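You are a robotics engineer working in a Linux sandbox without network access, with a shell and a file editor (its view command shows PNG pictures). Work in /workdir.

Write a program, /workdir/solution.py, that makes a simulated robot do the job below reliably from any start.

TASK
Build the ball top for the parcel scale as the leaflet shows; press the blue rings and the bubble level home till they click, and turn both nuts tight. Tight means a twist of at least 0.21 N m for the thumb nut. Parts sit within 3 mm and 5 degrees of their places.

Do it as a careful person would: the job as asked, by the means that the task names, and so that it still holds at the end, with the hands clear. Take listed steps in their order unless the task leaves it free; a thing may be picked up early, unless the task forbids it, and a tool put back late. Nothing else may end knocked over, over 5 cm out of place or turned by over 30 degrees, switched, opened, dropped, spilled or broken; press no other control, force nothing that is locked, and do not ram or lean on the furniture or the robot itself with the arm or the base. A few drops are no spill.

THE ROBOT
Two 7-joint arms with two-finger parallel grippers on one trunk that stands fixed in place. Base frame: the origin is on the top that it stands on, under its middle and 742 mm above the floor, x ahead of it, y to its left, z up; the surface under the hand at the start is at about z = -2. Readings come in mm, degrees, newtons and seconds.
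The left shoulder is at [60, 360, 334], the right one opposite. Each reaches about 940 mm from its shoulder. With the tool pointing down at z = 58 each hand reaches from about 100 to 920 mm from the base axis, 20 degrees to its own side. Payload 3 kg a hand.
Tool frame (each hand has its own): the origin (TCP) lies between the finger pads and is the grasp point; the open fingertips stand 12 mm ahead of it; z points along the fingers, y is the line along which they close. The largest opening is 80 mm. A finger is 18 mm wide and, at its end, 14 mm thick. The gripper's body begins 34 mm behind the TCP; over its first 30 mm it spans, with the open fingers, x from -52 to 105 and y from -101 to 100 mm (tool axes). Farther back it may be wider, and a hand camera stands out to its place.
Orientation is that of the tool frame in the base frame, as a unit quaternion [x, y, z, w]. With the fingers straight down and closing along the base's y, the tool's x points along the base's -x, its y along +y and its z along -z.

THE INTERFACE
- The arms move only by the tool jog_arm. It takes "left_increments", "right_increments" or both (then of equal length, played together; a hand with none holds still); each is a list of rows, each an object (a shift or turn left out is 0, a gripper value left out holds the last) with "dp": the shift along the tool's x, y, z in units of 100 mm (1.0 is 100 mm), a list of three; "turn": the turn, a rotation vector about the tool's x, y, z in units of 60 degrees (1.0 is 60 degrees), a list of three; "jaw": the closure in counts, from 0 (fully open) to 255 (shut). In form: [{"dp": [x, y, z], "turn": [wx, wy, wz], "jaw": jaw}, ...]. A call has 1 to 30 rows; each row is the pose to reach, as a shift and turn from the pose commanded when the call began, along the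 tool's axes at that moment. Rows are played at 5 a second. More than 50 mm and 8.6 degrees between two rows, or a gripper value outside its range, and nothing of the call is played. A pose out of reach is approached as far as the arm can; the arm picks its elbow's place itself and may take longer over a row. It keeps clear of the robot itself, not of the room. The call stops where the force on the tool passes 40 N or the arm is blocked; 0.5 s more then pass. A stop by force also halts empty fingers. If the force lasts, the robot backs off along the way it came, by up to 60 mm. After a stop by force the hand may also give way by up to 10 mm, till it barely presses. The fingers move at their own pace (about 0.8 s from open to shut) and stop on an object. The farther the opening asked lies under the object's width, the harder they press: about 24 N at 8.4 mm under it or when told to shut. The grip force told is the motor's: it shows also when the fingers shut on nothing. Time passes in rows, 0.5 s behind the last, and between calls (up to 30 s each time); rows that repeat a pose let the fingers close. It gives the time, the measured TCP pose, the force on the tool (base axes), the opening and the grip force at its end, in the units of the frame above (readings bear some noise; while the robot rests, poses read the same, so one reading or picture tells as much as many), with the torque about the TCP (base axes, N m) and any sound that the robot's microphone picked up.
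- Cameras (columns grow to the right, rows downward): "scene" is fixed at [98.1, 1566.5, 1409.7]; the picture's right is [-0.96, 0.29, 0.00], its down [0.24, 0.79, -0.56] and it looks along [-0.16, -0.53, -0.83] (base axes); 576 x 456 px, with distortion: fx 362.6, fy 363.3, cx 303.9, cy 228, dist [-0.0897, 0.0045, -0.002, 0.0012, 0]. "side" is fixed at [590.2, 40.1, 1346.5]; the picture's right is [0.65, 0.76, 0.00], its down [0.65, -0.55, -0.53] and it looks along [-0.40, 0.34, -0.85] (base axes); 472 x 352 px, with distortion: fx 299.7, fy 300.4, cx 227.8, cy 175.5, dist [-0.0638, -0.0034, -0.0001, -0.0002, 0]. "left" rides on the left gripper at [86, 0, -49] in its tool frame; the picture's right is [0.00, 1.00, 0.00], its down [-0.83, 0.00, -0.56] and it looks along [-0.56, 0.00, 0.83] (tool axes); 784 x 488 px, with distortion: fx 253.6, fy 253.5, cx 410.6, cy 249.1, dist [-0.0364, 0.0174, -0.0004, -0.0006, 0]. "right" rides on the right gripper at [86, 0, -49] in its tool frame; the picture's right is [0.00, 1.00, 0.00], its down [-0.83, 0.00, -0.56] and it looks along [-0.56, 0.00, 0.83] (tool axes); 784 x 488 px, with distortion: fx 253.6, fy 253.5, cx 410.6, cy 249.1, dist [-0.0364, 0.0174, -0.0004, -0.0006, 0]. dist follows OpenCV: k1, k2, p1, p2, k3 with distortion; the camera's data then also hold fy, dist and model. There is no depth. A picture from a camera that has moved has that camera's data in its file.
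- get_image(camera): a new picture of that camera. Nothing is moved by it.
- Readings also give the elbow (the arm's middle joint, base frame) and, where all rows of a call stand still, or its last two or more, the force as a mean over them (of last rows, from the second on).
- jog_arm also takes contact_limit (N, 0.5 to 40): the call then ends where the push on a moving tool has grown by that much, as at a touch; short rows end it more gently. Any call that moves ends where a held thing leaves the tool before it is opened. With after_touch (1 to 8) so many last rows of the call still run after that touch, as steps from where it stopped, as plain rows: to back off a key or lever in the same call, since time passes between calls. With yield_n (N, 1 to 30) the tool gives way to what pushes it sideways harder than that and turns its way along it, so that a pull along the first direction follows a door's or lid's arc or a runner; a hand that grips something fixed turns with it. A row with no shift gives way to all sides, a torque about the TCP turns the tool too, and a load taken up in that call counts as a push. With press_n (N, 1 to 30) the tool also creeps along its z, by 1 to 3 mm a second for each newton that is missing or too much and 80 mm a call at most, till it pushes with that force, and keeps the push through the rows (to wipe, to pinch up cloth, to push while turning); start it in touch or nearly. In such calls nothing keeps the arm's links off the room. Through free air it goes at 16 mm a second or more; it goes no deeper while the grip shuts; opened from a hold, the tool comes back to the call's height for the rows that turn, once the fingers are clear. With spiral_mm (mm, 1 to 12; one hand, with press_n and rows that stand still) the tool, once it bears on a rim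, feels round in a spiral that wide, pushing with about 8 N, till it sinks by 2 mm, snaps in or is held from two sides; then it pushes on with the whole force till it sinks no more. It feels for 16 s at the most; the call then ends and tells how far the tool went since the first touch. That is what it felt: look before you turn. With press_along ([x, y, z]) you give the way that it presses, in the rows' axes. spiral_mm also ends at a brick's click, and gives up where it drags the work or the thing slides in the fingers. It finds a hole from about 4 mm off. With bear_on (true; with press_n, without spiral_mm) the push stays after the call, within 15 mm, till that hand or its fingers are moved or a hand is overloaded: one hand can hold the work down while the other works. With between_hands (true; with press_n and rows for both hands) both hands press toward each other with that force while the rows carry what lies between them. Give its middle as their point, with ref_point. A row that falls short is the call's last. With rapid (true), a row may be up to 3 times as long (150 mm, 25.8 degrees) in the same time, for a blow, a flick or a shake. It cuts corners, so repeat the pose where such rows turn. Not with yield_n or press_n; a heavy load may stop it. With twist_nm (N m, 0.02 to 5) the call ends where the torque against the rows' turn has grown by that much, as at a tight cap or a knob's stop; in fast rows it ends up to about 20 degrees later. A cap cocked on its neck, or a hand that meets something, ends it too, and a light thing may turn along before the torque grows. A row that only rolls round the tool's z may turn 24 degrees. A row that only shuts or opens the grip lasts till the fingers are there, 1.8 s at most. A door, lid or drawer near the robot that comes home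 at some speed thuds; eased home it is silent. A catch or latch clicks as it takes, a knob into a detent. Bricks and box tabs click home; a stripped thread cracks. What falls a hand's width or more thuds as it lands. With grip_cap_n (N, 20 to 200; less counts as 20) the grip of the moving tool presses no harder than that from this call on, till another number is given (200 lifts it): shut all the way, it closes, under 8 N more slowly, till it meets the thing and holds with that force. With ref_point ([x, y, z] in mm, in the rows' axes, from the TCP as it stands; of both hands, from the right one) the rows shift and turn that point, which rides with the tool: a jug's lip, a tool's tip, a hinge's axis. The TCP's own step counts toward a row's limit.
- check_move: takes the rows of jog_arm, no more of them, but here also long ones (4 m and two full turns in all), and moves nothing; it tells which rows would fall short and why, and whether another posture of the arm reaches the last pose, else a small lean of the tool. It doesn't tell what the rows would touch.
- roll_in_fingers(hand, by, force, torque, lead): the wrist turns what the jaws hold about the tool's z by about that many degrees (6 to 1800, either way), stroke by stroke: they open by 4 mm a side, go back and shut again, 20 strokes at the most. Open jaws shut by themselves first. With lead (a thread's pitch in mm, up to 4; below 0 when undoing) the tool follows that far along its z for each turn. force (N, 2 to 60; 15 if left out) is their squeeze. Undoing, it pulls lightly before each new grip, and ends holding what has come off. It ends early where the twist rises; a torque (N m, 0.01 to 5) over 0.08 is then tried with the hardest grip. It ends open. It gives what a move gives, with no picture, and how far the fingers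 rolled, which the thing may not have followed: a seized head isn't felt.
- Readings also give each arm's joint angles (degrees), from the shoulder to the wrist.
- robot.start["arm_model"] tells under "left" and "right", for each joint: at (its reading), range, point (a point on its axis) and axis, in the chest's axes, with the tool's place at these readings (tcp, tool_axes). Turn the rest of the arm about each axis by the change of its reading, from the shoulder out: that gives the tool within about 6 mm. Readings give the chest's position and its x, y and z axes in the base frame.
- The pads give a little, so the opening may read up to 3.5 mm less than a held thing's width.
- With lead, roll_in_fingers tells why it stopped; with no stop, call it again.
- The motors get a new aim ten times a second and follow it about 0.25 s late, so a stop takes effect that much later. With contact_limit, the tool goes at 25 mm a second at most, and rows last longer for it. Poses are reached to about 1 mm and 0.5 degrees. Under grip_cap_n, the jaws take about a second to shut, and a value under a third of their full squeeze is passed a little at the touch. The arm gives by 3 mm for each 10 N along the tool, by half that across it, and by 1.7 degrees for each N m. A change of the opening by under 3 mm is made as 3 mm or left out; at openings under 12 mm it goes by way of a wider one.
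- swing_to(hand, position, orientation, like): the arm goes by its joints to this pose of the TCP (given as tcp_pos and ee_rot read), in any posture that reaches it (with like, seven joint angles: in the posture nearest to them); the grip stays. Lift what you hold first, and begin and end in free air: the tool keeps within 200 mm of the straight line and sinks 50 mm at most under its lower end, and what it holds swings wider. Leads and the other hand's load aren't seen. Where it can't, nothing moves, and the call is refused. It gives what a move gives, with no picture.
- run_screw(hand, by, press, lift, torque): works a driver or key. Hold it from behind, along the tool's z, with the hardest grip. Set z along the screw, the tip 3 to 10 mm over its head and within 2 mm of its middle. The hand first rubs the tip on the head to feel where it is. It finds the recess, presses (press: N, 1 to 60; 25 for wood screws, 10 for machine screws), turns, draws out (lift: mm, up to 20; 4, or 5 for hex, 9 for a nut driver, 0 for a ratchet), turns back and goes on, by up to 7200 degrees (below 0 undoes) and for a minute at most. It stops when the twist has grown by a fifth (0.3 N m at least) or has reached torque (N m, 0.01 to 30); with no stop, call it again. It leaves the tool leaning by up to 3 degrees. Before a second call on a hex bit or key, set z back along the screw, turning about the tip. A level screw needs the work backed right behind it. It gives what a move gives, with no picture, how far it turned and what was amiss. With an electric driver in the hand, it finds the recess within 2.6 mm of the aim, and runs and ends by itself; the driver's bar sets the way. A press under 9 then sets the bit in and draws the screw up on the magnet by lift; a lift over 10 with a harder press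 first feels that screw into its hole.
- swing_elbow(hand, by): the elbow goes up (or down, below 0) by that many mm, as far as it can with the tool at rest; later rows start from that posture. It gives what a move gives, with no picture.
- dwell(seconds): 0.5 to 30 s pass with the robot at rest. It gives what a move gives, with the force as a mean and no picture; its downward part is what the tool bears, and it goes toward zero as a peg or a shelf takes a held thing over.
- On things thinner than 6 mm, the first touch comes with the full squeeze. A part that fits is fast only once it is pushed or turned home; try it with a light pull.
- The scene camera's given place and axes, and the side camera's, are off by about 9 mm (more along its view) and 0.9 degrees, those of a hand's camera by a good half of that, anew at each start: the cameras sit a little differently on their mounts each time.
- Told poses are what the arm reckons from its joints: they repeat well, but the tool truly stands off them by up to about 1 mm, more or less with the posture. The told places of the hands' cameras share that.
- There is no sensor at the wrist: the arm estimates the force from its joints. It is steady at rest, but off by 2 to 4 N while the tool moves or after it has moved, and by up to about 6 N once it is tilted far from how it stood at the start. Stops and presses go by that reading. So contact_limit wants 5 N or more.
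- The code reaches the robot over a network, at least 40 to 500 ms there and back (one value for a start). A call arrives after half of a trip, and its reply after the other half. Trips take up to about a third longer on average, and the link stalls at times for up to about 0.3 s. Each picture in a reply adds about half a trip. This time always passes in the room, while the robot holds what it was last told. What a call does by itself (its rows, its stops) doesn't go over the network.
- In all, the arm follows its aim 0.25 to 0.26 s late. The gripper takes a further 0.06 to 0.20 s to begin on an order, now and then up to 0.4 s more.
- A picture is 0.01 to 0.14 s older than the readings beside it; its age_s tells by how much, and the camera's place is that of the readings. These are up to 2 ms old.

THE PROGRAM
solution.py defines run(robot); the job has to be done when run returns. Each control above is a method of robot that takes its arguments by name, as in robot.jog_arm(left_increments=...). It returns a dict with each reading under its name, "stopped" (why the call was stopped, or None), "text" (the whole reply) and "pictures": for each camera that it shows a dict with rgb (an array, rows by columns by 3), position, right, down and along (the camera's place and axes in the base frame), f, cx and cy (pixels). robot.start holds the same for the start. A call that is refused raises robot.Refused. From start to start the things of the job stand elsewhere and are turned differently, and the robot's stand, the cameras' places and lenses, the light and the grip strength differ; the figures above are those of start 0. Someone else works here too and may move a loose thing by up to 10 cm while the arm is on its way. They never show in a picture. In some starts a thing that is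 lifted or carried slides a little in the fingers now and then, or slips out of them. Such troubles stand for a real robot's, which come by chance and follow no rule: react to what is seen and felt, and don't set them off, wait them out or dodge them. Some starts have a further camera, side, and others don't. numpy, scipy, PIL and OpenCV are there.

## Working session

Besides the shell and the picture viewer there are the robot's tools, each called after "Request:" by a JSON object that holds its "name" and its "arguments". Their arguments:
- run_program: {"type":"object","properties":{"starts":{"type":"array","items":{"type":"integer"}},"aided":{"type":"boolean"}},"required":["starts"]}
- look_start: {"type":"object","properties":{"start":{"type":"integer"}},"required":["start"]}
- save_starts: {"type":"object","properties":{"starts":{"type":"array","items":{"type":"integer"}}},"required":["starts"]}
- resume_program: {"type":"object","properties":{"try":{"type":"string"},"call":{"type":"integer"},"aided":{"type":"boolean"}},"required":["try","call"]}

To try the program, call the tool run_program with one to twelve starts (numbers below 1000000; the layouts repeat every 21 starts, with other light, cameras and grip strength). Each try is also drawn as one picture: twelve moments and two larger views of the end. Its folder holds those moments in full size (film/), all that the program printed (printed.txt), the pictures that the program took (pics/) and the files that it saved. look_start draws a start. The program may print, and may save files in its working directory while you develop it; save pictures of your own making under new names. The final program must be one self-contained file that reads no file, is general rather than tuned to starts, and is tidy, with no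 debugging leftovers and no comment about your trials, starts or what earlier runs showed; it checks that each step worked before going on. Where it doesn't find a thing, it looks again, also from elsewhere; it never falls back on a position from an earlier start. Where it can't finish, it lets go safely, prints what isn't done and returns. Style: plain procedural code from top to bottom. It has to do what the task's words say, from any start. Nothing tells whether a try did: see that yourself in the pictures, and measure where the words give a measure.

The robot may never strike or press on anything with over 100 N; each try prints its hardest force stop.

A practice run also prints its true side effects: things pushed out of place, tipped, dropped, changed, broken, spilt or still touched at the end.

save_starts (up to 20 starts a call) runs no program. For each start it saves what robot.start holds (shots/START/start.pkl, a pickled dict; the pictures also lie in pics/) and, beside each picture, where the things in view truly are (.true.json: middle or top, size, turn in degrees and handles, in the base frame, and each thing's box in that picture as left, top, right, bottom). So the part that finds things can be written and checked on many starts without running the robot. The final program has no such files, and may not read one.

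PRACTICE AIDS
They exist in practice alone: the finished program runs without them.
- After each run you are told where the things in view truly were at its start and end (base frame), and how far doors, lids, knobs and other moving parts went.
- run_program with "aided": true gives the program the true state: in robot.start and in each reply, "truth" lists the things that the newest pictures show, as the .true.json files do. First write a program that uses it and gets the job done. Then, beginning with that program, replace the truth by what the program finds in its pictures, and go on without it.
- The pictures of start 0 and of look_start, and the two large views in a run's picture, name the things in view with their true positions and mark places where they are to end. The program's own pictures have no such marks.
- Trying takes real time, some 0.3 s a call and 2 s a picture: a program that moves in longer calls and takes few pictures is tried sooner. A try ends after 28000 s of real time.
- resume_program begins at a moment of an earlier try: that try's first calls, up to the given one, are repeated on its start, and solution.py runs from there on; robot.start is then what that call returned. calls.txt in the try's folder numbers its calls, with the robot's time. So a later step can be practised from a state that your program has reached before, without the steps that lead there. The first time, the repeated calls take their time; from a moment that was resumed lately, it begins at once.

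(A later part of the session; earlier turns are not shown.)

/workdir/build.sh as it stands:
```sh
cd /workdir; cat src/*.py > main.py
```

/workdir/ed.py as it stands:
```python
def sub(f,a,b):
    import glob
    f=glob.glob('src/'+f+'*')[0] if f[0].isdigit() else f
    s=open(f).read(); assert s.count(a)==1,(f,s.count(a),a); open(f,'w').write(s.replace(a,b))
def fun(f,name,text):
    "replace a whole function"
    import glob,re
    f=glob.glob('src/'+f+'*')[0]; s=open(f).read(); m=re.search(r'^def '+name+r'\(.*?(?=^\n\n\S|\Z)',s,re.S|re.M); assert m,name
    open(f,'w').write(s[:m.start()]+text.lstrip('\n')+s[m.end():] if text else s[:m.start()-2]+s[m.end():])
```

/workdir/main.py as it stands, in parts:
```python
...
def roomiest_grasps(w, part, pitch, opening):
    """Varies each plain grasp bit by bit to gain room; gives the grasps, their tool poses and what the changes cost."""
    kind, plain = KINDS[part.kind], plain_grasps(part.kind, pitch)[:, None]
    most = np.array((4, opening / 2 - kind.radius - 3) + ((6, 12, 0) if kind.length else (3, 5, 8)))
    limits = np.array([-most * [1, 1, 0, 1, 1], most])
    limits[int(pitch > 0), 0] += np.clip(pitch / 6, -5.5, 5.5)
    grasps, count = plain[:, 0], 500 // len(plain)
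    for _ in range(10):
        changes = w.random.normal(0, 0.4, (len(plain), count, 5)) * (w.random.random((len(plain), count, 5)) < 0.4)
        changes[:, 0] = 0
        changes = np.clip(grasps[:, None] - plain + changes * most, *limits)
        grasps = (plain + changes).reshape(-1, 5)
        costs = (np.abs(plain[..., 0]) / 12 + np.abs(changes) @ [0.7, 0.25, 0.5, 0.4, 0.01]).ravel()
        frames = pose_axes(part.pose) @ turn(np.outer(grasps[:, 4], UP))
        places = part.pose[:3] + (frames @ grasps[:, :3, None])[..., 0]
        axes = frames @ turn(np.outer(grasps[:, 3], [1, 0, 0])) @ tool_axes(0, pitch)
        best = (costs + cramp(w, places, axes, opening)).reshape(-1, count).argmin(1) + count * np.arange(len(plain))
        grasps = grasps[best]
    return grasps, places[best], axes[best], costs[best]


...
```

```bash
cd /workdir && cat src/40_camera.py src/50_platter.py
```

```text
# ---------------------------------------------------------------- cameras

def take_picture(w, hand):
    return make_view(w, hand, w.robot.get_image(camera=hand)["pictures"][hand])


def told_camera(picture):
    axes = np.array([picture["right"], picture["down"], picture["along"]]).T
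    return np.array(picture["position"], float), Rotation.from_matrix(axes).as_matrix()


def told_bracket(w, hand):
    """The camera's place and axes in the tool frame, as the robot tells them."""
    (place, axes), (tcp, tool) = told_camera(w.reading["pictures"][hand]), pose_of(w, hand)
    return (place - tcp) @ tool, tool.T @ axes


def make_view(w, hand, picture):
    """An undistorted, colour-balanced picture with its camera's data."""
    (place, axes), (offset, slant) = told_camera(picture), w.bracket[hand]
    lens = np.array([[picture["f"], 0, picture["cx"]], [0, picture.get("fy", picture["f"]), picture["cy"]], [0, 0, 1]])
    view = SimpleNamespace(hand=hand, tool=(place - axes @ slant.T @ offset, axes @ slant.T), bracket=(offset, slant),
                           mount=w.mount[hand], lens=lens, joints=joints_of(w, hand),
                           opening=w.reading[hand + "_opening"])
    rgb = np.asarray(picture["rgb"])[..., :3].astype(np.float32)
    source = cv2.initUndistortRectifyMap(lens, np.array(picture.get("dist", np.zeros(5)), float), None, lens,
                                         rgb.shape[1::-1], cv2.CV_32FC2)[0]
    rgb = sample(cv2.GaussianBlur(rgb, (0, 0), 0.7), source, cv2.INTER_CUBIC)
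    inside = sample(np.ones(rgb.shape[:2]), source, cv2.INTER_NEAREST)
    view.inside = cv2.erode(np.uint8(inside), np.ones((7, 7)), borderValue=0)
    mask_robot(view)
    mask_tall_things(w, view)
    seen = rgb[::4, ::4][view.clear[::4, ::4] >= min(view.clear.mean() > 0.05, 1)] + 1
    bright = seen[seen.sum(1) >= np.median(seen.sum(1))]
    cast = np.median(bright / bright.mean(1, keepdims=True), 0)
    view.rgb = np.float16(np.maximum(rgb, 0) * np.float32(135 / np.median(bright) / cast))
    return view


def coarse_rays(view):
    """The directions in which every fourth pixel looks."""
    rows, columns = np.indices(view.inside.shape)[:, 2::4, 2::4]
    return unit(np.stack([columns, rows, 0 * rows + 1], -1) @ (camera_pose(view)[1] @ np.linalg.inv(view.lens)).T)


def without(mask, hidden):
    return mask * (cv2.resize(hidden.astype(np.float32), mask.shape[::-1]) == 0)


def mask_robot(view):
    """Marks the pixels that the fingers, the palm and the arm cover."""
    slack, view.uncovered = 1.5 if view.mount.any() else 7.0, view.inside.copy()
    blocks = [[(17 + slack, y, z) for y in (-110, 110) for z in (-33 + slack, -50)]]
    for side in (1, -1):
        for section in ([(1, 14, 12), (1, 15, -11)], [(6, 15, -9), (10, 29, -34)]):
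            blocks.append([(x, side * (view.opening / 2 + y), z + slack) for x in (-10, 10)
                           for inner, outer, z in section for y in (inner - slack, outer + slack)])
    for block in blocks:
        corners = project(view, view.tool[0] + np.array(block) @ view.tool[1].T)
        cv2.fillConvexPoly(view.uncovered, cv2.convexHull(np.rint(corners).astype(np.int32)), 0)
    spheres = arm_spheres(view.hand, *link_frames(view.hand, view.joints))[0] - camera_pose(view)[0]
    grazing = np.sqrt(np.maximum((spheres ** 2).sum(1) - (SPHERES[:, 4] + 8) ** 2, 0))
    view.uncovered = without(view.uncovered, (coarse_rays(view) @ spheres.T > grazing)[..., :FIRST_WRIST_SPHERE].any(2))


def mask_tall_things(w, view):
    """Marks the pixels that have a clear sight of the bench."""
    eye, rays = camera_pose(view)[0], coarse_rays(view)
    run, hidden = rays[..., :2] / np.maximum(-rays[..., 2:], 0.05), rays[..., 2] > -0.1
    for height in np.arange(50, min(eye[2] - w.bench, w.tall.max()), 10):
        hidden |= w.tall[cells(eye[:2] + run * (eye[2] - w.bench - height))] > height
    view.clear = without(view.uncovered, hidden)


def camera_pose(view, mount=None):
    """The camera's true place and axes: the told ones, corrected by the mount's shift and its turn about the TCP."""
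    mount = view.mount if mount is None else mount
    axes = view.tool[1] @ turn(mount[3:])
    return view.tool[0] + view.tool[1] @ mount[:3] + axes @ view.bracket[0], axes @ view.bracket[1]


def project(view, points, mount=None):
    place, axes = camera_pose(view, mount)
    rays = (points - place) @ axes @ view.lens.T
    return rays[..., :2] / np.maximum(rays[..., 2:], 1e-3)


def sample(image, pixels, interpolation=cv2.INTER_LINEAR):
    """The image's values at a two-dimensional array of pixels; 0 outside."""
    return cv2.remap(np.float32(image), np.float32(pixels), None, interpolation)


def warp(image, matrix, size):
    return cv2.warpPerspective(np.float32(image), matrix, size, flags=cv2.WARP_INVERSE_MAP | cv2.INTER_LINEAR)


def make_chart(middle, reach, step):
    """A square grid over the bench; rows run along x and columns along y."""
    ticks = np.arange(-round(reach / step), round(reach / step) + 1) * step
    return SimpleNamespace(points=middle[:2] + np.stack(np.meshgrid(ticks, ticks, indexing="ij"), -1), step=step)


def flatten(view, chart, z, image=None):
    """The picture, or an image made from it, laid flat on a chart at height z, and how well it shows each cell."""
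    place, axes = camera_pose(view)
    corner = np.append(chart.points[0, 0], z) - place
    matrix = view.lens @ axes.T @ np.array([[0, chart.step, 0], [chart.step, 0, 0], corner]).T
    layers = view.rgb if image is None else image, view.clear
    rgb, clear = (warp(layer, matrix, chart.points.shape[:2]) for layer in layers)
    ticks = np.arange(len(rgb)) * chart.step
    square = (corner[0] + ticks)[:, None] ** 2 + (corner[1] + ticks) ** 2 + corner[2] ** 2
    return rgb, (cv2.erode(clear, np.ones((3, 3))) > 0.99) * ((300 * corner[2] / square) ** 2).astype(np.float32)


def edge_field(rgb, faintest):
    """Edges as complex numbers: the size is up to 1, the angle is twice that of the edge's normal."""
    slope = cv2.Sobel(rgb, -1, 0, 1, scale=1 / 8) + 1j * cv2.Sobel(rgb, -1, 1, 0, scale=1 / 8)
    field = (slope * slope).sum(-1) / 3
    return field / (np.abs(field) + faintest ** 2)


def as_planes(numbers):
    return np.stack([numbers.real, numbers.imag], -1).astype(np.float32)


def blend(views, chart, z, faintest=2.5):
    """The mean colour and mean edges of several pictures; only what lies at height z comes out sharp."""
    colour = edges = 0
    total = 1e-6
    for view in views:
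        rgb, weight = flatten(view, chart, z)
        colour, total = colour + rgb * weight[..., None], total + weight
        edges = edges + edge_field(rgb, faintest) * weight
    return colour / total[..., None], edges / total, total


def circle_score(edges, chart, radius):
    """For each cell, how much of a circle round it runs along edges, up to 1."""
    offsets = make_chart(np.zeros(2), radius + 2 * chart.step, chart.step).points @ [1, 1j]
    band = np.exp(-((np.abs(offsets) - radius) / (0.8 * chart.step)) ** 2)
    kernel = band / band.sum() * np.exp(2j * np.angle(offsets))
    return cv2.filter2D(edges.real.copy(), -1, kernel.real) + cv2.filter2D(edges.imag.copy(), -1, kernel.imag)


def band_mean(values, chart, inner, outer):
    """For each cell, the mean of the values between two radii round it."""
    distance = np.linalg.norm(make_chart(np.zeros(2), outer + chart.step, chart.step).points, axis=2)
    band = ((distance >= inner) & (distance <= outer)).astype(np.float32)
    return cv2.filter2D(values.astype(np.float32), -1, band / band.sum())


def peaks(score, chart, apart, count):
    """The best maxima of a score that lie well apart, as places and values."""
    score, points, places, values = score.copy(), chart.points[:len(score), :len(score)], [], []
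    for _ in range(count):
        best = np.unravel_index(score.argmax(), score.shape)
        window = tuple(slice(max(k - int(apart / chart.step), 0), k + int(apart / chart.step) + 1) for k in best)
        places.append(points[window][score[window] >= score[best] - 0.03].mean(0))
        values.append(score[best])
        score[window] = -1
    return np.array(places), np.array(values)


def circle(middle, radius, count=40):
    """Points on a level circle, each with its tangent."""
    angle = np.arange(count) * 2 * np.pi / count
    cos, sin = np.cos(angle), np.sin(angle)
    return np.stack([middle + radius * np.c_[cos, sin, 0 * cos], np.c_[-sin, cos, 0 * cos]], 1)


def line(start, end, count):
    """Points on a straight edge, each with its tangent."""
    points = np.linspace(start, end, 2 * count + 1)[1::2]
    return np.stack([points, np.broadcast_to(unit(np.subtract(end, start)), points.shape)], 1)


def rectangle(half, z, counts):
    corners = np.c_[np.multiply(half, [(1, 1), (-1, 1), (-1, -1), (1, -1)]), np.full(4, z)]
    return np.vstack([line(corners[i - 1], corners[i], counts[1 - i % 2]) for i in range(4)])


def facing(contour, eye):
    """How squarely the upright wall at each point of a level contour faces the eye; below 0 it faces away."""
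    return (unit(eye - contour[:, 0]) * np.cross(contour[:, 1], UP)).sum(1)


def pose_axes(pose):
    """The axes of a thing's pose (x, y, z, yaw, tilt)."""
    return turn([0, 0, pose[3]]) @ turn([0, pose[4], 0])


def placed(contour, pose):
    return contour @ pose_axes(pose).T + [pose[:3], np.zeros(3)]


def eye_of(view, pose):
    """Where the camera is in a thing's own frame."""
    return (camera_pose(view)[0] - pose[:3]) @ pose_axes(pose)


def find_edges(view, contour, reach):
    """For each point of a contour, the nearest clear edge across it: its pixel, its normal and a weight."""
    pixels = project(view, contour[:, 0])
    along = unit(project(view, contour[:, 0] + 0.1 * contour[:, 1]) - pixels)
    across, steps = along[:, ::-1] * [-1, 1], np.arange(-reach - 1, reach + 1.1, 0.5)
    probes = pixels[:, None] + steps[:, None] * across[:, None]
    rgb = np.float32(view.rgb)
    profile = sum(sample(rgb, probes + k * along[:, None], cv2.INTER_CUBIC) for k in (-1, 0, 1)) / 3
    slope = np.sqrt(((profile[:, 2:] - profile[:, :-2]) ** 2).mean(2))
    before, here, after, steps = slope[:, :-2], slope[:, 1:-1], slope[:, 2:], steps[2:-2]
    best = np.argmax(here * np.exp(-0.5 * (steps / reach) ** 2) * (here >= before) * (here >= after), 1)
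    before, here, after = (a[np.arange(len(best)), best] for a in (before, here, after))
    offset = steps[best] + 0.25 * np.clip((before - after) / (before - 2 * here + after - 1e-6), -1, 1)
    seen = sample(view.clear, probes).min(1) > 0.99
    weight = seen * (here >= np.maximum(before, after)) * np.clip((here - 1.2) / 4, 0, 1)
    return SimpleNamespace(pixels=pixels + offset[:, None] * across, across=across, weight=weight, seen=seen,
                           offset=offset, reach=reach)


def misfit(view, points, edges, mount=None):
    """How far the points lie off their edges, in pixels, with the far ones played down."""
    off, scale = ((project(view, points, mount) - edges.pixels) * edges.across).sum(1), max(edges.reach / 6, 0.4)
    return edges.weight * scale * np.sign(off) * np.sqrt(np.log1p((off / scale) ** 2))


def fit_pose(views, contour_of, pose, spread, reaches, calibrate=False):
    """Fits a thing's pose, known to about spread, to the edges in pictures; with calibrate, their mount's turn too.

    Gives the pose and the share of the thing's contour that then lies on edges.
    """
    mount, start = views[0].mount, np.concatenate([pose, np.zeros(3 * calibrate)])
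    guess = np.concatenate([pose, mount[3:]])[:len(start)]
    spread = np.concatenate([spread, [MOUNT_TURN] * 3])[:len(start)]

    def errors(x):
        tried = np.concatenate([mount[:3], x[5:]]) if calibrate else None
        return np.concatenate([misfit(view, placed(contour, x)[:, 0], found, tried)
                               for view, contour, found in zip(views, contours, edges)] + [2 * (x - start) / spread])

    for reach in reaches:
        contours = [contour_of(eye_of(view, guess)) for view in views]
        edges = [find_edges(view, placed(contour, guess), reach) for view, contour in zip(views, contours)]
        guess = least_squares(errors, guess, max_nfev=20).x
        if calibrate:
            mount[3:] = guess[5:]
    edges = [find_edges(view, placed(contour, guess), 2) for view, contour in zip(views, contours)]
    met = sum(((found.weight > 0.1) & (np.abs(found.offset) < 1)).sum() for found in edges)
    return guess[:5], met / max(sum(found.seen.sum() for found in edges), 0.2 * len(contours[0]))


def best_shift(views, contour_of, pose, shifts, spread):
    """The pose, of those shifted so, whose contour runs best along the pictures' edges, and how well it does."""
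    score = -0.05 * np.log1p(((shifts / spread) ** 2).sum(1))
    for view in views:
        points, tangents = placed(contour_of(eye_of(view, pose)), pose).transpose(1, 0, 2)
        along = unit(project(view, points + 0.1 * tangents) - project(view, points)) @ [1j, 1]
        edges = as_planes(edge_field(np.float32(view.rgb), 3.0) * view.clear)
        met = [(sample(edges, project(view, points + batch[:, None])) * as_planes(-along ** 2)).sum(2).mean(1)
               for batch in np.array_split(shifts, len(shifts) // 3000 + 1)]
        score += np.concatenate(met) / len(views)
    return np.concatenate([pose[:3] + shifts[score.argmax()], pose[3:]]), score.max()


def shift_grid(*reaches, step=0.5):
    return np.stack(np.meshgrid(*(np.arange(-r, r + step / 2, step) for r in reaches)), -1).reshape(-1, 3)


def measure_mount(views):
    """Finds the camera's shift on its mount from the dark blocks of the wide open fingers."""
    blocks = np.vstack([line(*np.multiply(edge, (1, side, 1)), 7) for edge in BLOCK_EDGES for side in (1, -1)])
    rgb = np.median([view.rgb for view in views[::len(views) // 12 + 1]], 0)
    steady = SimpleNamespace(**{**vars(views[0]), "tool": (np.zeros(3), np.eye(3)), "clear": views[0].inside})
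    steady.rgb, shifts = np.clip(rgb, 45, 80), shift_grid(12, 12, 22, step=1) @ steady.bracket[1].T
    pose = best_shift([steady], lambda eye: blocks, np.zeros(5), shifts, 20)[0]
    steady.rgb = rgb
    steady.mount[:3] -= fit_pose([steady], lambda eye: blocks, pose, (9, 9, 9, 0.01, 0.01), (4, 2, 2))[0][:3]
    for view in views:
        mask_robot(view)


# ---------------------------------------------------------------- the platter

def on_platter(w, spot, height=PLATTER_TOP):
    """The place of a spot of the platter, at a height over the bench."""
    return w.platter[:3] + pose_axes(w.platter) @ [spot[0], spot[1], height - PLATTER_TOP]


def seat_pose(w, kind, spot):
    return np.array([*on_platter(w, spot, KINDS[kind].seat), w.platter[3], 0])


def platter_footprint(w, points, margin):
    return (np.abs((points - w.platter[:2]) @ pose_axes(w.platter)[:2, :2]) < PLATTER_HALF + margin).all(-1)


def platter_contour(w, eye):
    """The edges of the platter and of what is built into it that show from the eye, in its own frame.

    An edge of its top is left out where the side below it shows as a mere sliver.
    """
    top, foot = (rectangle(PLATTER_HALF, z, (40, 40)) for z in (0, -PLATTER_TOP))
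    pieces = [top[np.abs(facing(top, eye) - 0.1) > 0.1], foot[facing(foot, eye) > 0.1][::3]]
    for spot in set(CUP_HOLES + [LEVEL_HOLE]) - {part.spot for part in w.built}:
        pieces.append(circle((*spot, 0), LEVEL_HOLE_RADIUS if spot == LEVEL_HOLE else CUP_HOLE_RADIUS, 30))
    uppermost = {part.spot: part.kind for part in w.built if part.kind != "ball"}
    things = [(kind, np.array([*spot, KINDS[kind].seat - PLATTER_TOP, 0, 0])) for spot, kind in uppermost.items()]
    for kind, pose in things:
        own = part_contour(kind, eye - pose[:3])
        free = np.hypot(*own[:, 0, :2].T) > 12 if kind == "ring" else own[:, 0, 2] + pose[2] > -1
        pieces.append(placed(own[free], pose))
    contour = np.vstack(pieces)
    for kind, pose in things:
        rise = pose[2] + KINDS[kind].height * np.array([[1], [0.7], [0.4]]) - contour[:, 0, 2]
        passes = contour[:, 0] + (eye - contour[:, 0]) * (rise / (eye[2] - contour[:, 0, 2]))[..., None]
        contour = contour[~(footprint(kind, pose, passes[..., :2]) & (rise > 2)).any(0)]
    return contour


def fit_platter(w, views, pose, spread, calibrate=False):
    return fit_pose(views, lambda eye: platter_contour(w, eye), pose, spread, (10, 6, 3, 2), calibrate)


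def spot_platter(w, view, least_share=0.75, height_spread=20):
    """Looks all over a picture for the platter's edges and holes; gives its pose or None."""
    chart, height = make_chart(camera_pose(view)[0], 600, 3.0), w.bench + PLATTER_TOP
    contour = platter_contour(w, 900 * UP)
    edges, found = cv2.GaussianBlur(as_planes(blend([view], chart, height)[1]), (0, 0), 1), []
    for yaw in range(0, 360, 3):
        points, tangents = (placed(contour, (0, 0, 0, yaw, 0)) @ [1, 1j, 0]).T
        pattern = np.zeros((101, 101), complex)
        np.add.at(pattern, tuple(np.rint(as_planes(points) / chart.step + 50).astype(int).T), -tangents ** 2)
        (place,), (score,) = peaks(cv2.matchTemplate(edges, as_planes(pattern), cv2.TM_CCORR), chart, 9, 1)
        found.append((score, *(place + 50 * chart.step), height, yaw, 0))
    fits = [fit_platter(w, [view], np.array(pose), (20, 20, height_spread, 20, 0.001))
            for _, *pose in sorted(found)[-10:]]
    pose, share = max(fits, key=lambda fit: fit[1])
    return pose if share > least_share and abs(pose[2] - height) < 1.5 * height_spread else None
```

```bash
cd /workdir && cat src/55_room.py src/60_parts.py; cat sol_dev.py log.py
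```

```text
# ---------------------------------------------------------------- the room

def stereo_points(w, first, second):
    """Points on the edges in the room that two pictures agree on."""
    eye, other_eye = camera_pose(first)[0], camera_pose(second)[0]
    base, right, span = np.linalg.norm(other_eye - eye), unit(other_eye - eye), 160
    down = unit(np.cross(right, UP))
    lens = np.array([[250, 0, 500 + span], [0, 250, 500], [0, 0, 1]])
    to_rays = np.array([right, down, np.cross(right, down)]).T @ np.linalg.inv(lens)
    least = 250 * base / (eye[2] - w.bench + 40)
    pair = []
    for view, slide in ((first, 0), (second, least)):
        matrix = view.lens @ camera_pose(view)[1].T @ to_rays @ [[1, 0, -slide], [0, 1, 0], [0, 0, 1]]
        layers = np.dstack([view.rgb, cv2.erode(view.uncovered, np.ones((5, 5)))])
        pair.append(warp(layers, matrix, (1000 + span, 1000)))
    left, top, width, height = cv2.boundingRect(np.uint8(pair[0][:, span:, 3] > 0.99))
    one, two = (image[top:top + height, left:left + span + width] for image in pair)
    matcher = cv2.StereoSGBM_create(0, span, 3, P1=216, P2=1300, disp12MaxDiff=1, preFilterCap=63, uniquenessRatio=12,
                                    speckleWindowSize=40, speckleRange=1, mode=cv2.STEREO_SGBM_MODE_HH4)
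    strips = zip(*(np.array_split(np.uint8(np.minimum(image[..., :3], 255)), 4) for image in (one, two)))
    slides = np.vstack([matcher.compute(*strip) for strip in strips]) / 16
    rows, columns = np.indices(slides.shape)
    two = sample(two, np.stack([columns - slides, rows], -1))
    good = (slides > 0) & (one[..., 3] * two[..., 3] > 0.99) & (cv2.blur(np.abs(one - two).sum(2), (3, 3)) < 30)
    across, along = (np.abs(cv2.Sobel(one, -1, *order, scale=1 / 8)).max(2) for order in ((1, 0), (0, 1)))
    slope = np.hypot(across, along)
    good &= (across > 3) & (across > 0.4 * slope) & (slope > 0.8 * cv2.dilate(slope, np.ones((5, 5))))
    rays = np.c_[columns[good] + left, rows[good] + top, np.ones(good.sum())] @ to_rays.T
    return eye + rays * (250 * base / (least + slides[good]))[:, None]


def count_votes(clouds):
    """For each point of the clouds, how many of them have a point in the same small cube."""
    keys = [np.floor(cloud / 6 + 1000).astype(np.int64) @ [1, 2000, 4000000] for cloud in clouds]
    cubes, counts = np.unique(np.concatenate([np.unique(key) for key in keys]), return_counts=True)
    return counts[np.searchsorted(cubes, np.concatenate(keys))]


def find_boards(w, points):
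    """A height map of the large leaning boards among the points, each as a clean plane."""
    boards, spots, points = np.zeros(MAP_SHAPE, np.float32), map_points(), points - w.bench * UP
    points = points[points[:, 2] > 60]
    taken = np.zeros(MAP_SHAPE, np.uint8)
    taken[cells(points)] = 1
    labels, stats = cv2.connectedComponentsWithStats(grow(1 - grow(1 - grow(taken, 15), 30), 24))[1:3]
    for label in 1 + np.flatnonzero(stats[1:, cv2.CC_STAT_AREA] * CELL ** 2 > 10000):
        own = points[labels[cells(points)] == label]
        flat, weight = np.c_[own[:, :2], np.ones(len(own))], np.ones(len(own))
        for scale in (30, 15, 8, 5, 5):
            plane = np.linalg.lstsq(flat * weight[:, None], own[:, 2] * weight, rcond=None)[0]
            weight = 1 / (1 + ((flat @ plane - own[:, 2]) / scale) ** 2)
        if np.mean(weight > 0.3) > 0.6:
            own, foot, height = own[weight > 0.3], unit([-plane[1], plane[0]]), spots @ plane[:2] + plane[2]
            ends, top = np.percentile(own[:, :2] @ foot, [0.3, 99.7]), np.percentile(own[:, 2], 99.95)
            inset = np.minimum(spots @ foot - ends[0], ends[1] - spots @ foot)
            within = (inset > 0) & (height > -4) & (height < top + 80 * (inset > 50))
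            boards[within] = np.maximum(boards, np.clip(height, 4, top + 5))[within]
    return boards


def find_wall(w, views, points):
    """The wall's normal and distance: the edge where it meets the bench, or else the line behind all points."""
    chart = make_chart(w.platter, 750, CELL)
    edges = blend(views, chart, w.bench, faintest=2.0)[1]
    taken = np.zeros(MAP_SHAPE, np.float32)
    taken[cells(points)] = 1
    things = map_points()[(taken > 0) & (cv2.blur(taken, (5, 5)) > 0.2)] - w.platter[:2]
    lines = []
    for angle in np.radians(w.ahead + np.arange(-15, 15.1, 0.25)):
        normal = np.array([np.cos(angle), np.sin(angle)])
        hindmost = np.sort(things @ normal)[-15:][0]
        band = np.rint(((chart.points - w.platter[:2]) @ normal - hindmost) / CELL).astype(int) + 4
        near = (band >= 0) & (band < 45)
        length = np.bincount(band[near], np.maximum((edges[near] * np.exp(-2j * angle)).real - 0.2, 0), 45) * CELL
        if length.max() > 60:
            lines.append((length.max(), hindmost + (length.argmax() - 4) * CELL, normal))
        else:
            lines.append((-hindmost, hindmost, normal))
    w.dbg, depth, normal = max(lines, key=lambda found: found[0])
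    return normal, depth + normal @ w.platter[:2]


def map_room(w, views):
    """Makes a height map of all that stands on the bench, and of the wall behind it."""
    eyes = [camera_pose(view)[0] for view in views]
    clouds = [stereo_points(w, views[i], views[j]) for i in range(len(views)) for j in range(i)
              if 50 < np.linalg.norm(eyes[i] - eyes[j]) < 130 + 0.22 * eyes[i][2] and abs(eyes[i][2] - eyes[j][2]) < 80]
    clouds = [c[(c[:, 2] > w.bench - 8) & (np.linalg.norm(c[:, :2] - w.platter[:2], axis=1) < 900)] for c in clouds]
    points, votes = np.vstack(clouds), count_votes(clouds)
    w.tall = find_boards(w, points[votes >= 2])
    points = points[votes >= np.where(points[:, 2] > w.bench + 40, 4, 3)]
    for hand in SIDE:
        points = points[np.linalg.norm((points - shoulder(hand))[:, :2], axis=1) > 75 + 0.4 * points[:, 2]]
    w.room = np.zeros(MAP_SHAPE, np.float32)
    np.maximum.at(w.room, cells(points), points[:, 2] - w.bench)
    w.room = np.where(grow(w.tall, 9) > 0, w.tall, w.room)
    for view in views:
        mask_tall_things(w, view)
    w.wall = find_wall(w, views, points)
    w.room[map_points() @ w.wall[0] > w.wall[1]] = WALL_HEIGHT


def find_platter(w):
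    """Looks over the bench from close to each shoulder till the platter shows; gives that picture."""
    for hand in SIDE:
        park(w, OTHER[hand])
        for height, distance, slant in ((HIGH_SURVEY, 400, 12), (470, 520, 22), (470, 300, 0)):
            for bearing in np.array([0, -40, 40]) * SIDE[hand]:
                spot = shoulder(hand) + turn([0, 0, bearing]) @ [distance, 0, 0]
                view = look_at(w, hand, spot, height, bearing, slant)
                w.platter = view and spot_platter(w, view)
                if w.platter is not None:
                    return view
    return None


def look_round(w, hand, spots, height):
    views = []
    for x, y, yaw, slant in spots:
        spot = w.platter[:3] + turn([0, 0, w.ahead]) @ [x, y, 0]
        if np.linalg.norm(spot - shoulder(hand)) > 130:
            views.append(look_at(w, hand, spot, height, w.ahead + yaw, slant))
    return [view for view in views if view]


def look_closely(w):
    """Pictures of all the bench round the platter, and into the gaps beside the leaflet."""
    views = look_round(w, w.main, LOW_SPOTS, LOW_SURVEY)
    for side in (-1, 1):
        views += look_round(w, w.main, np.array(GAP_SPOTS) * [1, side, side, 1], LOW_SURVEY + 70)
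    return views


def measure_room(w, views):
    measure_mount(views)
    w.platter = fit_platter(w, views, w.platter, (20, 20, 20, 20, 0.001), calibrate=True)[0]
    w.bench = w.platter[2] - PLATTER_TOP
    map_room(w, views)


def survey(w):
    """Finds the platter, the bench's height, the camera's mount and what is in the way; gives the closer pictures."""
    set_obstacles(w, np.full(MAP_SHAPE, TALLEST_THING))
    for hand in SIDE:
        measure_mount([make_view(w, hand, w.reading["pictures"][hand])])
    for hand in SIDE:
        shift_by(w, hand, max(TALLEST_THING + 50 - w.aim[hand][0][2], 0) * UP)
        park(w, hand)
    first = find_platter(w)
    if not first:
        raise Unfinished("the platter wasn't found")
    w.main, askew = first.hand, 45 + 15 * SIDE[first.hand]
    w.ahead = (w.platter[3] + askew) % 90 - askew
    behind = (map_points() - w.platter[:2]) @ turn([0, 0, w.ahead])[:2, 0] > 270
    set_obstacles(w, np.where(behind, WALL_HEIGHT, TALLEST_THING))
    high = [first] + look_round(w, w.main, HIGH_SPOTS, HIGH_SURVEY)
    measure_room(w, high)
    set_obstacles(w, np.maximum(grow(w.room, 15) + 15, 120))
    low = look_closely(w)
    measure_room(w, high + low)
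    return low


# ---------------------------------------------------------------- finding the parts

def ramp(values, none, full):
    return np.clip((values - none) / (full - none), 0, 1)


def glint_score(views, chart, z):
    """How steadily a small bright glint shows at height z; a ball has one from every side."""
    score, total = 0, 0.05
    for view in views:
        size = 2 * int(2600 / (camera_pose(view)[0][2] - z)) + 3
        grey = np.float32(view.rgb).min(2)
        glint = cv2.morphologyEx(grey, cv2.MORPH_TOPHAT, np.ones((size, size)))
        glint, weight = flatten(view, chart, z, ramp(glint, 15, 50) * ramp(grey, 120, 170))
        near = cv2.dilate(glint, cv2.getStructuringElement(cv2.MORPH_ELLIPSE, (5, 5)))
        body = band_mean(flatten(view, chart, z, grey)[0], chart, 5, 9)
        alone = ramp(band_mean(glint, chart, 8, 14), 0.35, 0.1) * ramp(body, 175, 150) * ramp(body, 55, 80)
        score, total = score + weight * near * alone, total + weight
    return cv2.GaussianBlur(score / total, (0, 0), 1.2)


def part_score(kind, views, chart, base):
    """For each cell, from 0 to 1, how much it looks as if a round part stood there on that base height."""
    if kind == "ball":
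        return np.max([glint_score(views, chart, base + z) for z in (19, 25)], 0)
    colour, edges, _ = blend(views, chart, base + KINDS[kind].height)
    grey = colour.mean(2) + 8
    red, green, blue = np.moveaxis(colour, 2, 0) / grey
    plain = ramp(np.ptp(colour, axis=2) / grey, 0.4, 0.2)
    if kind == "fallen cup":
        busy = band_mean(np.abs(blend(views, chart, base + 28)[1]), chart, 0, 18)
        return 5 * busy * band_mean(plain, chart, 0, 20) ** 3
    if kind == "ring":
        tint = ramp(blue - red, 0.15, 0.4)
        shape = np.minimum(circle_score(edges, chart, 11.3), circle_score(edges, chart, 20))
        return shape * band_mean(tint, chart, 13, 18) * ramp(band_mean(tint, chart, 0, 5), 1.0, 0.7)
    if kind == "nut":
        face = band_mean(grey, chart, 5, 11)
        dark = ramp(face / band_mean(grey, chart, 18, 23), 1.0, 0.8) * ramp(face, 120, 95)
        even = ramp(band_mean(np.abs(edges), chart, 6.5, 11), 0.58, 0.36)
        holed = ramp(band_mean(grey, chart, 0, 3) / face, 1.15, 1.0)
        return circle_score(edges, chart, 14.3) * dark * even * holed * band_mean(plain, chart, 0, 12)
    if kind == "level":
        tint = ramp(green - blue, 0.1, 0.25) * ramp(green - red, -0.05, 0.02)
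        return band_mean(tint, chart, 2, 6) * (1 - band_mean(tint, chart, 11, 16))
    collar = np.minimum(circle_score(edges, chart, 13), circle_score(edges, chart, 16.5))
    flange = circle_score(blend(views, chart, base + 23)[1], chart, 19)
    metal = ramp(band_mean(grey, chart, 13.5, 16) / band_mean(grey, chart, 22, 26), 0.7, 0.9)
    return (collar + np.minimum(collar, flange)) / 1.5 * metal * band_mean(plain, chart, 0, 17) ** 3


def bar_poses(views, chart, base):
    """The poses of the long orange patches of about the bar's size."""
    colour = blend(views, chart, base + 20)[0]
    red, green, blue = np.moveaxis(colour, 2, 0) / (colour.mean(2) + 8)
    orange = cv2.morphologyEx(np.uint8((red - blue > 0.6) & (green - blue > 0.15)), cv2.MORPH_CLOSE, np.ones((5, 5)))
    for outline in cv2.findContours(orange.T.copy(), cv2.RETR_EXTERNAL, cv2.CHAIN_APPROX_NONE)[0]:
        middle, sides, yaw = cv2.minAreaRect(outline)
        if abs(max(sides) * chart.step - 2 * BAR_HALF) < 45 and 10 < min(sides) * chart.step < 60:
            middle = chart.points[0, 0] + np.array(middle) * chart.step
            yield np.array([*middle, base, yaw + 90 * (sides[0] < sides[1]), 0])


def cup_contour(eye):
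    """The edges and flanks of a cup that show from any side, in its own frame."""
    pieces = [circle((0, 0, z), radius) for radius, z in ((15, 0), (19, 20), (19, 23), (16, 32), (12.75, 32))]
    for radius, bottom, top in CUP_STEPS:
        graze = np.degrees(np.arccos(radius / max(np.hypot(*eye[:2]), radius)))
        for flank in turn(np.outer(heading(eye) + np.array([-graze, -30, -10, 10, 30, graze]), UP))[..., 0] * radius:
            pieces.append(line(flank + bottom * UP, flank + top * UP, (top - bottom) // 2))
    contour = np.vstack(pieces)
    x, y, z = (contour[:, :1] + unit(eye - contour[:, :1]) * np.arange(1, 30)[:, None]).T
    hidden = [(np.hypot(x, y) < radius - 0.1) & (z > bottom) & (z < top) for radius, bottom, top in CUP_STEPS]
    return contour[~np.any(hidden, (0, 1))]


def part_contour(kind, eye):
    """The edges of a part that show from the eye, in the part's own frame."""
    if kind == "fallen cup":
        return placed(cup_contour((eye - FALLEN_CUP[:3]) @ pose_axes(FALLEN_CUP)), FALLEN_CUP)
    if KINDS[kind].length:
        top, foot = (rectangle((BAR_HALF, KINDS[kind].radius), z, (30, 12)) for z in (KINDS[kind].height, 0))
        return np.vstack([top[np.abs(facing(top, eye) - 0.1) > 0.1], foot[facing(foot, eye) > 0.05]]
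                         + [circle((x, 0, 26), 3.5, 16) for x in (-BAR_HOLE, BAR_HOLE) if kind == "bar"])
    if kind == "ball":
        sight = unit(eye - 12.5 * UP)
        across = unit(np.cross(sight, [1, 0, 0]))
        return circle((0, 0, 0), 12.55) @ np.array([across, np.cross(sight, across), sight]) + [12.5 * UP, 0 * UP]
    rims = [(circle((0, 0, z), radius, int(8 + 2 * radius)), half) for radius, z, half in KINDS[kind].rims]
    return np.vstack([rim[half * facing(rim, eye) >= 0.25 * (half > 0)] for rim, half in rims])


def fit_part(kind, views, pose, spread, reaches):
    return fit_pose(views, lambda eye: part_contour(kind, eye), pose, spread, reaches)


def likeliest_shift(kind, views, pose, shifts, spread):
    return best_shift(views, lambda eye: part_contour(kind, eye), pose, shifts, spread)


def footprint(kind, pose, points, margin=0.0):
    """Which of the points on the bench a part covers."""
    local = np.abs((points - pose[:2]) @ turn([0, 0, pose[3]])[:2, :2])
    if KINDS[kind].length:
        return (local < [max(KINDS[kind].length / 2, 24) + margin, KINDS[kind].radius + margin]).all(-1)
    return np.hypot(local[..., 0], local[..., 1]) < KINDS[kind].radius + margin


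def ball_rise(views, pose):
    """How far a ball lies over its supposed base, from where the lines of sight through its glint meet."""
    chart, normal, pull = make_chart(pose, 10, 0.5), 0.01 * np.eye(3), np.zeros(3)
    for view in views:
        rgb, weight = flatten(view, chart, pose[2] + GLINT_HEIGHT)
        grey = rgb.min(2).ravel()
        glint = np.average(chart.points.reshape(-1, 2), 0, np.maximum(2 * grey - grey.max() - np.median(grey), 1e-9))
        sight = unit(camera_pose(view)[0] - pose[:3])
        across = weight.min() * (np.eye(3) - np.outer(sight, sight))
        normal, pull = normal + across, pull + across[:, :2] @ (glint - pose[:2])
    return np.clip(np.linalg.solve(normal, pull)[2], 0, 9)


def sight_of(view, pose):
    """How well a picture shows a place; about 1 from 300 mm above it."""
    return flatten(view, make_chart(pose, 20, 2.5), pose[2], view.clear)[1].mean()


def measure_part(kind, views, pose, score):
    """A part with its pose, from the pictures that show it best; one with a length is scored by how well it fits."""
    near = sorted(views, key=lambda view: -sight_of(view, pose))[:8 if kind == "ball" else 5]
    if kind == "ball":
        pose = likeliest_shift(kind, near, pose + [0, 0, ball_rise(near, pose), 0, 0], shift_grid(6, 6, 0), 5)[0]
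    elif kind == "bar":
        shifts = (shift_grid(16, 10, 16, step=2) + 16 * UP) @ pose_axes(pose).T
        tried = [(shape, *likeliest_shift(shape, near, pose + [0, 0, 0, 0, tilt], shifts, 20))
                 for shape in ("bar", "fallen bar") for tilt in range(-18, 19, 6)]
        fits = [(shape, *fit_part(shape, near, guess, (4, 4, 4, 6, 6), (4, 3, 2, 2)))
                for shape, guess, _ in sorted(tried, key=lambda found: -found[2])[:6]]
        kind, pose, score = max(((shape, *likeliest_shift(shape, near, guess, np.zeros((1, 3)), 1))
                                 for shape, guess, _ in fits), key=lambda found: found[2])
    elif kind == "fallen cup":
        tried = [likeliest_shift(kind, near, pose + [0, 0, 0, yaw, 0], shift_grid(20, 20, 0, step=1), 60)
                 for yaw in range(0, 360, 12)]
        pose, fit = max(tried, key=lambda found: found[1])
        pose, score = fit_part(kind, near, pose, (2, 2, 1, 10, 0.01), (2, 2))[0], 2.3 * fit
    else:
        pose = fit_part(kind, near, pose, (4, 4, 1, 6, 0.01), (3, 2, 2))[0]
    return SimpleNamespace(kind=kind, pose=pose, score=score)


def spot_parts(w, kind, views, chart, base, free, count):
    """The likeliest parts of a kind that lie at a base height on the free cells of a chart."""
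    if kind == "bar":
        rough = [(pose, 1) for pose in bar_poses(views, chart, base)]
    else:
        score = part_score(kind, views, chart, base) * free
        if kind == "fallen cup":
            score *= band_mean(free & (w.room[cells(chart.points)] < 3), chart, 0, 22) ** 3
        places, scores = peaks(score, chart, 1.4 * KINDS[kind].radius, 5 if kind == "fallen cup" else count)
        rough = [(np.array([*place, base, 0, 0]), score) for place, score in zip(places, scores)]
    found = [measure_part(kind, views, pose, score) for pose, score in rough if score > LEAST_SCORE]
    w.robot.note("   spotted", kind, round(base), [(*p[:2].round().tolist(), round(float(s), 2)) for p, s in rough], [(p.kind, p.pose.round().tolist(), round(float(p.score), 2)) for p in found]) if KINDS[kind].length else 0
    return sorted((part for part in found if part.score > LEAST_SCORE), key=lambda part: -part.score)[:count]


def misses(w, part):
    """How often picking up has failed at a part's place."""
    return sum(np.linalg.norm(place - part.pose[:3]) < 8 for place in w.misses)


def missing(w, kind):
    """How many parts of a kind are neither built in nor surely located."""
    sure = [part for part in w.parts if misses(w, part) < 2]
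    return max(len(KINDS[kind].spots) - sum(part.kind.endswith(kind) for part in sure + w.built), 0)


def list_parts(w, views, middle, reach):
    """Renews the list of the loose parts round a place: on the bench, and else fallen over or onto the platter."""
    chart = make_chart(middle, reach + 25, 1.25)
    free = (w.room[cells(chart.points)] < 70) & (np.abs(chart.points - middle[:2]).max(2) < reach)
    for x, y, z, radius in FIXED_SPHERES[FIXED_SPHERES[:, 2] < 50]:
        free &= np.linalg.norm(chart.points - [x, y], axis=2) > radius
    w.parts = [part for part in w.parts
               if np.abs(part.pose[:2] - middle[:2]).max() > reach - KINDS[part.kind].length / 2
               or misses(w, part) > 1 or sum(sight_of(view, part.pose) for view in views) < 1]
    for part in w.parts:
        free &= ~footprint(part.kind, part.pose, chart.points, 8)
    for part in w.built:
        free &= ~footprint(part.kind, seat_pose(w, part.kind, part.spot), chart.points, 12 * (part.kind == "nut"))
    layers = ((0, ~platter_footprint(w, chart.points, 8)), (PLATTER_TOP, platter_footprint(w, chart.points, 0)))
    for base, area in layers:
        for kind in ("bar", "ring", "level", "nut", "cup", "ball", "fallen cup"):
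            count = missing(w, kind.split()[-1])
            for part in spot_parts(w, kind, views, chart, w.bench + base, free & area, count) if count else ():
                w.parts.append(part)
                free &= ~footprint(part.kind, part.pose, chart.points, 8)


def note_obstacles(w, but=None):
    """Renews the height map from the room, the platter and all the parts but one."""
    heights, points = np.maximum(w.room, 2.5), map_points()
    heights[platter_footprint(w, points, 1)] = PLATTER_TOP
    for x, y, length, width, rounding, top in BODY_BLOCKS:
        heights[np.linalg.norm((np.abs(points - [x, y]) - [length, width]).clip(0), axis=2) < rounding] = top - w.bench
    for stud in STUDS:
        heights[np.linalg.norm(points - on_platter(w, stud)[:2], axis=2) < 5] = STUD_TOP
    for part in w.built:
        part.pose = seat_pose(w, part.kind, part.spot)
    for part in w.parts + w.built:
        if part is not but:
            covered = footprint(part.kind, part.pose, points, 1)
            heights[covered] = np.maximum(heights[covered], part.pose[2] - w.bench + KINDS[part.kind].height)
    set_obstacles(w, heights)
import sys,os; sys.path.insert(0,'/workdir')
import main
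from log import Log,restore
def run(robot):
    robot=Log(robot)
    if robot.start['time']>5:
        f=open('/workdir/resume.txt').read().strip(); robot.n=int(f.split('state')[-1][:-2])+(robot.start is not robot._r.start)
        main.told_bracket=lambda w,h:None; main.take_stock=lambda w:(restore(w,f),main.note_obstacles(w))
    main.run(robot)
"""dev: logging proxy round the robot; saves views with readings"""
import numpy as np, pickle, time
np.set_printoptions(precision=1,suppress=True,linewidth=200)
class Log:
    def __init__(s,robot):
        s._r=robot; s.Refused=robot.Refused; s.start=robot.start
        if 'left_tcp_pos' not in s.start: s.start=robot.dwell(seconds=.5)
        s.last=s.start; s.f=open('log.txt','w'); s.n=0; s.t0=time.time(); s.meta=[]
    def note(s,*a): print(*a,file=s.f,flush=True)
    def save(s,w):
        import zlib
        d={k:v for k,v in w.__dict__.items() if k not in('robot','hand_maps','arm_map')}; d['reading']={k:v for k,v in w.reading.items() if k!='pictures'}
        open(f'state{s.n}.z','wb').write(zlib.compress(pickle.dumps(d),1)); s.note('saved',s.n)
    def __getattr__(s,name):
        def call(**kw):
            s.n+=1
            h=kw.get('hand') or kw.get('camera') or ('left' if 'left_increments' in kw else 'right')
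            try: r=getattr(s._r,name)(**kw)
            except s.Refused as e: s.n-=1; s.note(s.n,name,h,'REFUSED',e,np.array(kw.get('position',0)),np.array(kw.get('like',0))); raise
            if name=='get_image':
                p=r['pictures'][h]
                s.meta.append(dict(n=s.n,hand=h,pic={k:v for k,v in p.items() if k!='rgb'},reading={k:v for k,v in s.last.items() if k.startswith(('left_','right_'))},truth=r.get('truth')))
                pickle.dump(s.meta,open('meta.pkl','wb')); s.note(s.n,'pic',len(s.meta)-1,h)
            elif h+'_tcp_pos' in r:
                s.last=r
                extra=[l.replace('the commanded pose','cp').replace('the force on the tool','F')[:110] for l in r['text'].split('\n') if not l.startswith(('left_','right_','chest','time','head','left joints','right joints','stops so far'))]
                s.note(s.n,f"{r['time']:.0f}s/{time.time()-s.t0:.0f}",name[:5],h[0],*[f'{k[:5]}={v}' for k,v in kw.items() if isinstance(v,(int,float))],np.array(r[h+'_tcp_pos']),'F',np.array(r[h+'_wrist_force']).round().astype(int),'Mz',r[h+'_moment'][2],'op',r[h+'_opening'],'q',np.round(r[h+'_joint angles']).astype(int),
                       ('dq %.0f'%np.abs(np.array(kw['like'])-r[h+'_joint angles']).max()) if 'like' in kw else '',*extra)
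            return r
        return call
def restore(w,f,keep=('reading',)):
    import zlib
    w.__dict__.update({k:v for k,v in pickle.loads(zlib.decompress(open(f,'rb').read())).items() if k not in keep})
```

```bash
cd /workdir && python - <<'E'
from ed import *
sub('70','changes = w.random.normal(0, 0.4, (len(plain), count, 5)) * (w.random.random((len(plain), count, 5)) < 0.4)','changes = w.random.standard_cauchy((len(plain), count, 5)) / 3 * (w.random.random((len(plain), count, 5)) < 0.4)')
E
sh build.sh; cat t44.py; cat sim.py; ls runs | tail -40
```

```text
from sim import *
import pickle
d='runs/'+sys.argv[1]; f=d+'/stock.pkl'
if os.path.exists(f) and not os.environ.get('FRESH'): w=pickle.load(open(f,'rb')); w.reserved=np.zeros(MAP_SHAPE,bool); w.robot=Fake(w); note_obstacles(w)
else: w=start(d); pickle.dump(SimpleNamespace(**{k:v for k,v in vars(w).items() if k not in('robot','hand_maps','arm_map')}),open(f,'wb'))
if __name__=='__main__':
  for xy in sys.argv[2:]:
    part=min(w.parts,key=lambda p:np.linalg.norm(p.pose[:2]-eval(xy))); note_obstacles(w,part); G=None
    for pitch in eval(os.environ.get('P','0,12,-12')):
        t=time.time(); g=plan_grasp(w,part,os.environ.get('H','left'),pitch); G=G or g; print(part.kind,pitch,f'{time.time()-t:.1f}s',g and (round(g.cost,1),g.opening,*g.dbg,g.joints.round()))
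  ch=make_chart(part.pose,150,.75); im=np.ascontiguousarray(hcol(w.hand_maps[0]-2.5)[cells(ch.points)])
  for p in (G.place+hand_outline(G.opening)@G.axes.T if G else ()): cv2.circle(im,tuple(((p[:2]-ch.points[0,0])/.75).astype(int)[::-1].tolist()),1,(255,255,255))
  show([im[::-1,::-1]],name=sys.argv[1])
"""dev: kinematic dry run of all the planning on a surveyed room"""
from ld import *
import main,os
class Fake:
    class Refused(Exception): pass
    def __init__(s,w): s.w=w; s.out=[]; s.width=66
    def note(s,*a):
        if a[0]=='STEP': s.out.append(f"{a[1]}{a[3][:2].round().astype(int)}{a[4][0]} c{a[5]:.0f}"+(f" p{a[9]}" if a[9] else '')+' RELAY'*(not a[6])+f' o{a[7]:.0f} {a[10]} r{a[12][0]}{a[12][1]} {a[13].astype(int)}' if a[5]>9 else a[1][0])
        elif a[0][0]!=' ': s.out.append(' '.join(map(str,a)))
    def save(s,w): pass
    def at(s,h,q,**k):
        o,f=link_frames(h,q); return {**s.w.reading,h+'_joint angles':q,h+'_tcp_pos':o[0,6],h+'_ee_rot':Rotation.from_matrix(f[0,6]).as_quat(),'stopped':None,'text':'','heard':'snap',**k}
    def swing_to(s,hand,like,**k): return s.at(hand,np.array(like))
    def jog_arm(s,**k):
        h='left' if 'left_increments' in k else 'right'; q=joints_of(s.w,h); p,a=s.w.aim[h]; op=s.w.reading[h+'_opening']; ok=[True]
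        for r in k[h+'_increments']:
            if 'dp' in r: q,ok=solve_joints(h,q,p+a@np.array(r['dp'])*100,a@turn(np.array(r['turn'])*60),8); q=q[0]
            if 'jaw' in r: op=max(80*(1-r['jaw']/255),s.width if r['jaw']==255 else 0)
        if not ok[0]: s.note('SHORT',q.round())
        return s.at(h,q,**{h+'_opening':op})
def seen(w,part,view): w.robot.width=KINDS[part.kind].width; return part.pose
main.take_picture=lambda w,h:None; main.spot_again=seen; main.see_held=lambda *a:None; main.track_platter=lambda *a:0; main.in_place=lambda *a:True; main.search_bench=main.look_about=lambda *a:[]
def tight(w,hold): r=sum(roll_room(w,hold.hand)); q=joints_of(w,hold.hand); r<250 and w.robot.note('roll',r,q.round(),arm_gap(w,hold.hand,q,joints_of(w,OTHER[hold.hand]),JOG_MARGIN)); return True
main.tighten=tight
sp=main.slide_platter
def slide2(w,s): w.robot.width=66; sp(w,s)
main.slide_platter=slide2
sw=main.swing
def swing2(w,h,g):
    r=sw(w,h,g)
    if not r: w.robot.note('NOWAY',h,joints_of(w,h).round(),g.round())
    return r
main.swing=swing2
def start(d):
    f=d+'/stock.pkl'
    if not os.path.exists(f): pickle.dump(SimpleNamespace(**{k:v for k,v in vars(start0(d)).items() if k not in('robot','hand_maps','arm_map')}),open(f,'wb'))
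    w=pickle.load(open(f,'rb')); w.reserved=np.zeros(MAP_SHAPE,bool); w.robot=Fake(w); note_obstacles(w); return w
def start0(d):
    w,V,hi=world(d); main.survey=lambda w:V; w.robot=Fake(w); take_stock(w); w.aim={h:pose_of(w,h) for h in SIDE}; w.mount['right'][:]=1; w.reading.update(stopped=None,text=''); return w
if __name__=='__main__':
  for d in sys.argv[1:]:
    w=start(d); t=time.time()
    try: build(w); r='OK'
    except Unfinished as e: r=f'UNFINISHED {e} {[(p.kind,p.pose[:2].round()) for p in w.parts if p.kind in str(e)]}'
    print(d[5:],f'{time.time()-t:.0f}s',', '.join(w.robot.out),r,flush=True)
018_start1
019_start1
020_start1
021_start1
021_start2
022_start2
022_start3
023_start3
024_start3
025_start12
025_start13
025_start3
025_start8
026_start13
027_start12
028_start0
028_start1
028_start10
028_start11
028_start14
028_start15
028_start16
028_start17
028_start18
028_start2
028_start4
028_start7
029_start0
029_start10
029_start15
029_start16
029_start4
029_start7
030_start19
030_start20
030_start32
030_start37
030_start51
030_start63
031_start37
```

```bash
cd /workdir && for r in 029_start16 030_start37 028_start16; do H=right P=-24,-33 python t44.py $r 141,276; done
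```

```text
ring -24 0.1s (np.float64(2.0), 52.0, array([ 0,  0, 18,  0, 90]), 0, [np.int64(5), np.int64(4)], array([ 0.,  0., 80.]), array([ 85.,  27.,   5., 132.,  43.,  -3., -44.]))
ring -33 0.1s (np.float64(3.4), 52.0, array([  0,   0,  21,   0, 110]), 0, [np.int64(4), np.int64(4)], array([ 0.,  0., 80.]), array([ 42.,  35.,  40., 136.,  11., -12., -49.]))
nut -24 0.3s (np.float64(31.1), 80, array([ -8, -22,  21,   3, 104]), 0, [np.int64(1), np.int64(2)], array([ 57., -57.,  80.]), array([ 42.,  30.,  31., 129.,  12.,   7., -47.]))
nut -33 0.5s (np.float64(24.8), 80, array([-10, -22,  21,   2, 107]), 0, [np.int64(2), np.int64(3)], array([ 0.,  0., 80.]), array([ 42.,  39.,  36., 124.,  -3.,  -3., -37.]))
runs/028_start16 high [331.19 298.87  20.76 269.58   0.  ] [-1.02 -1.66  2.96 -0.04 -0.23 -0.42]
    all [330.65 298.4   21.26 269.54   0.  ] [-0.99 -1.84  2.98  0.01 -0.19 -0.4 ] tall 274.83813
nut -24 0.3s (np.float64(36.7), 80, array([ -8, -21,  21,   0, 108]), 0, [np.int64(1), np.int64(1)], array([80.,  0., 80.]), array([ 49.,  37.,  24., 115.,   7.,  12., -48.]))
nut -33 0.5s (np.float64(26.7), 41.0, array([ -8,   0,  21,   2, 128]), 0, [np.int64(3), np.int64(1)], array([80.,  0., 80.]), array([ 28.,  46.,  45., 115.,   2.,  17., -70.]))
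```

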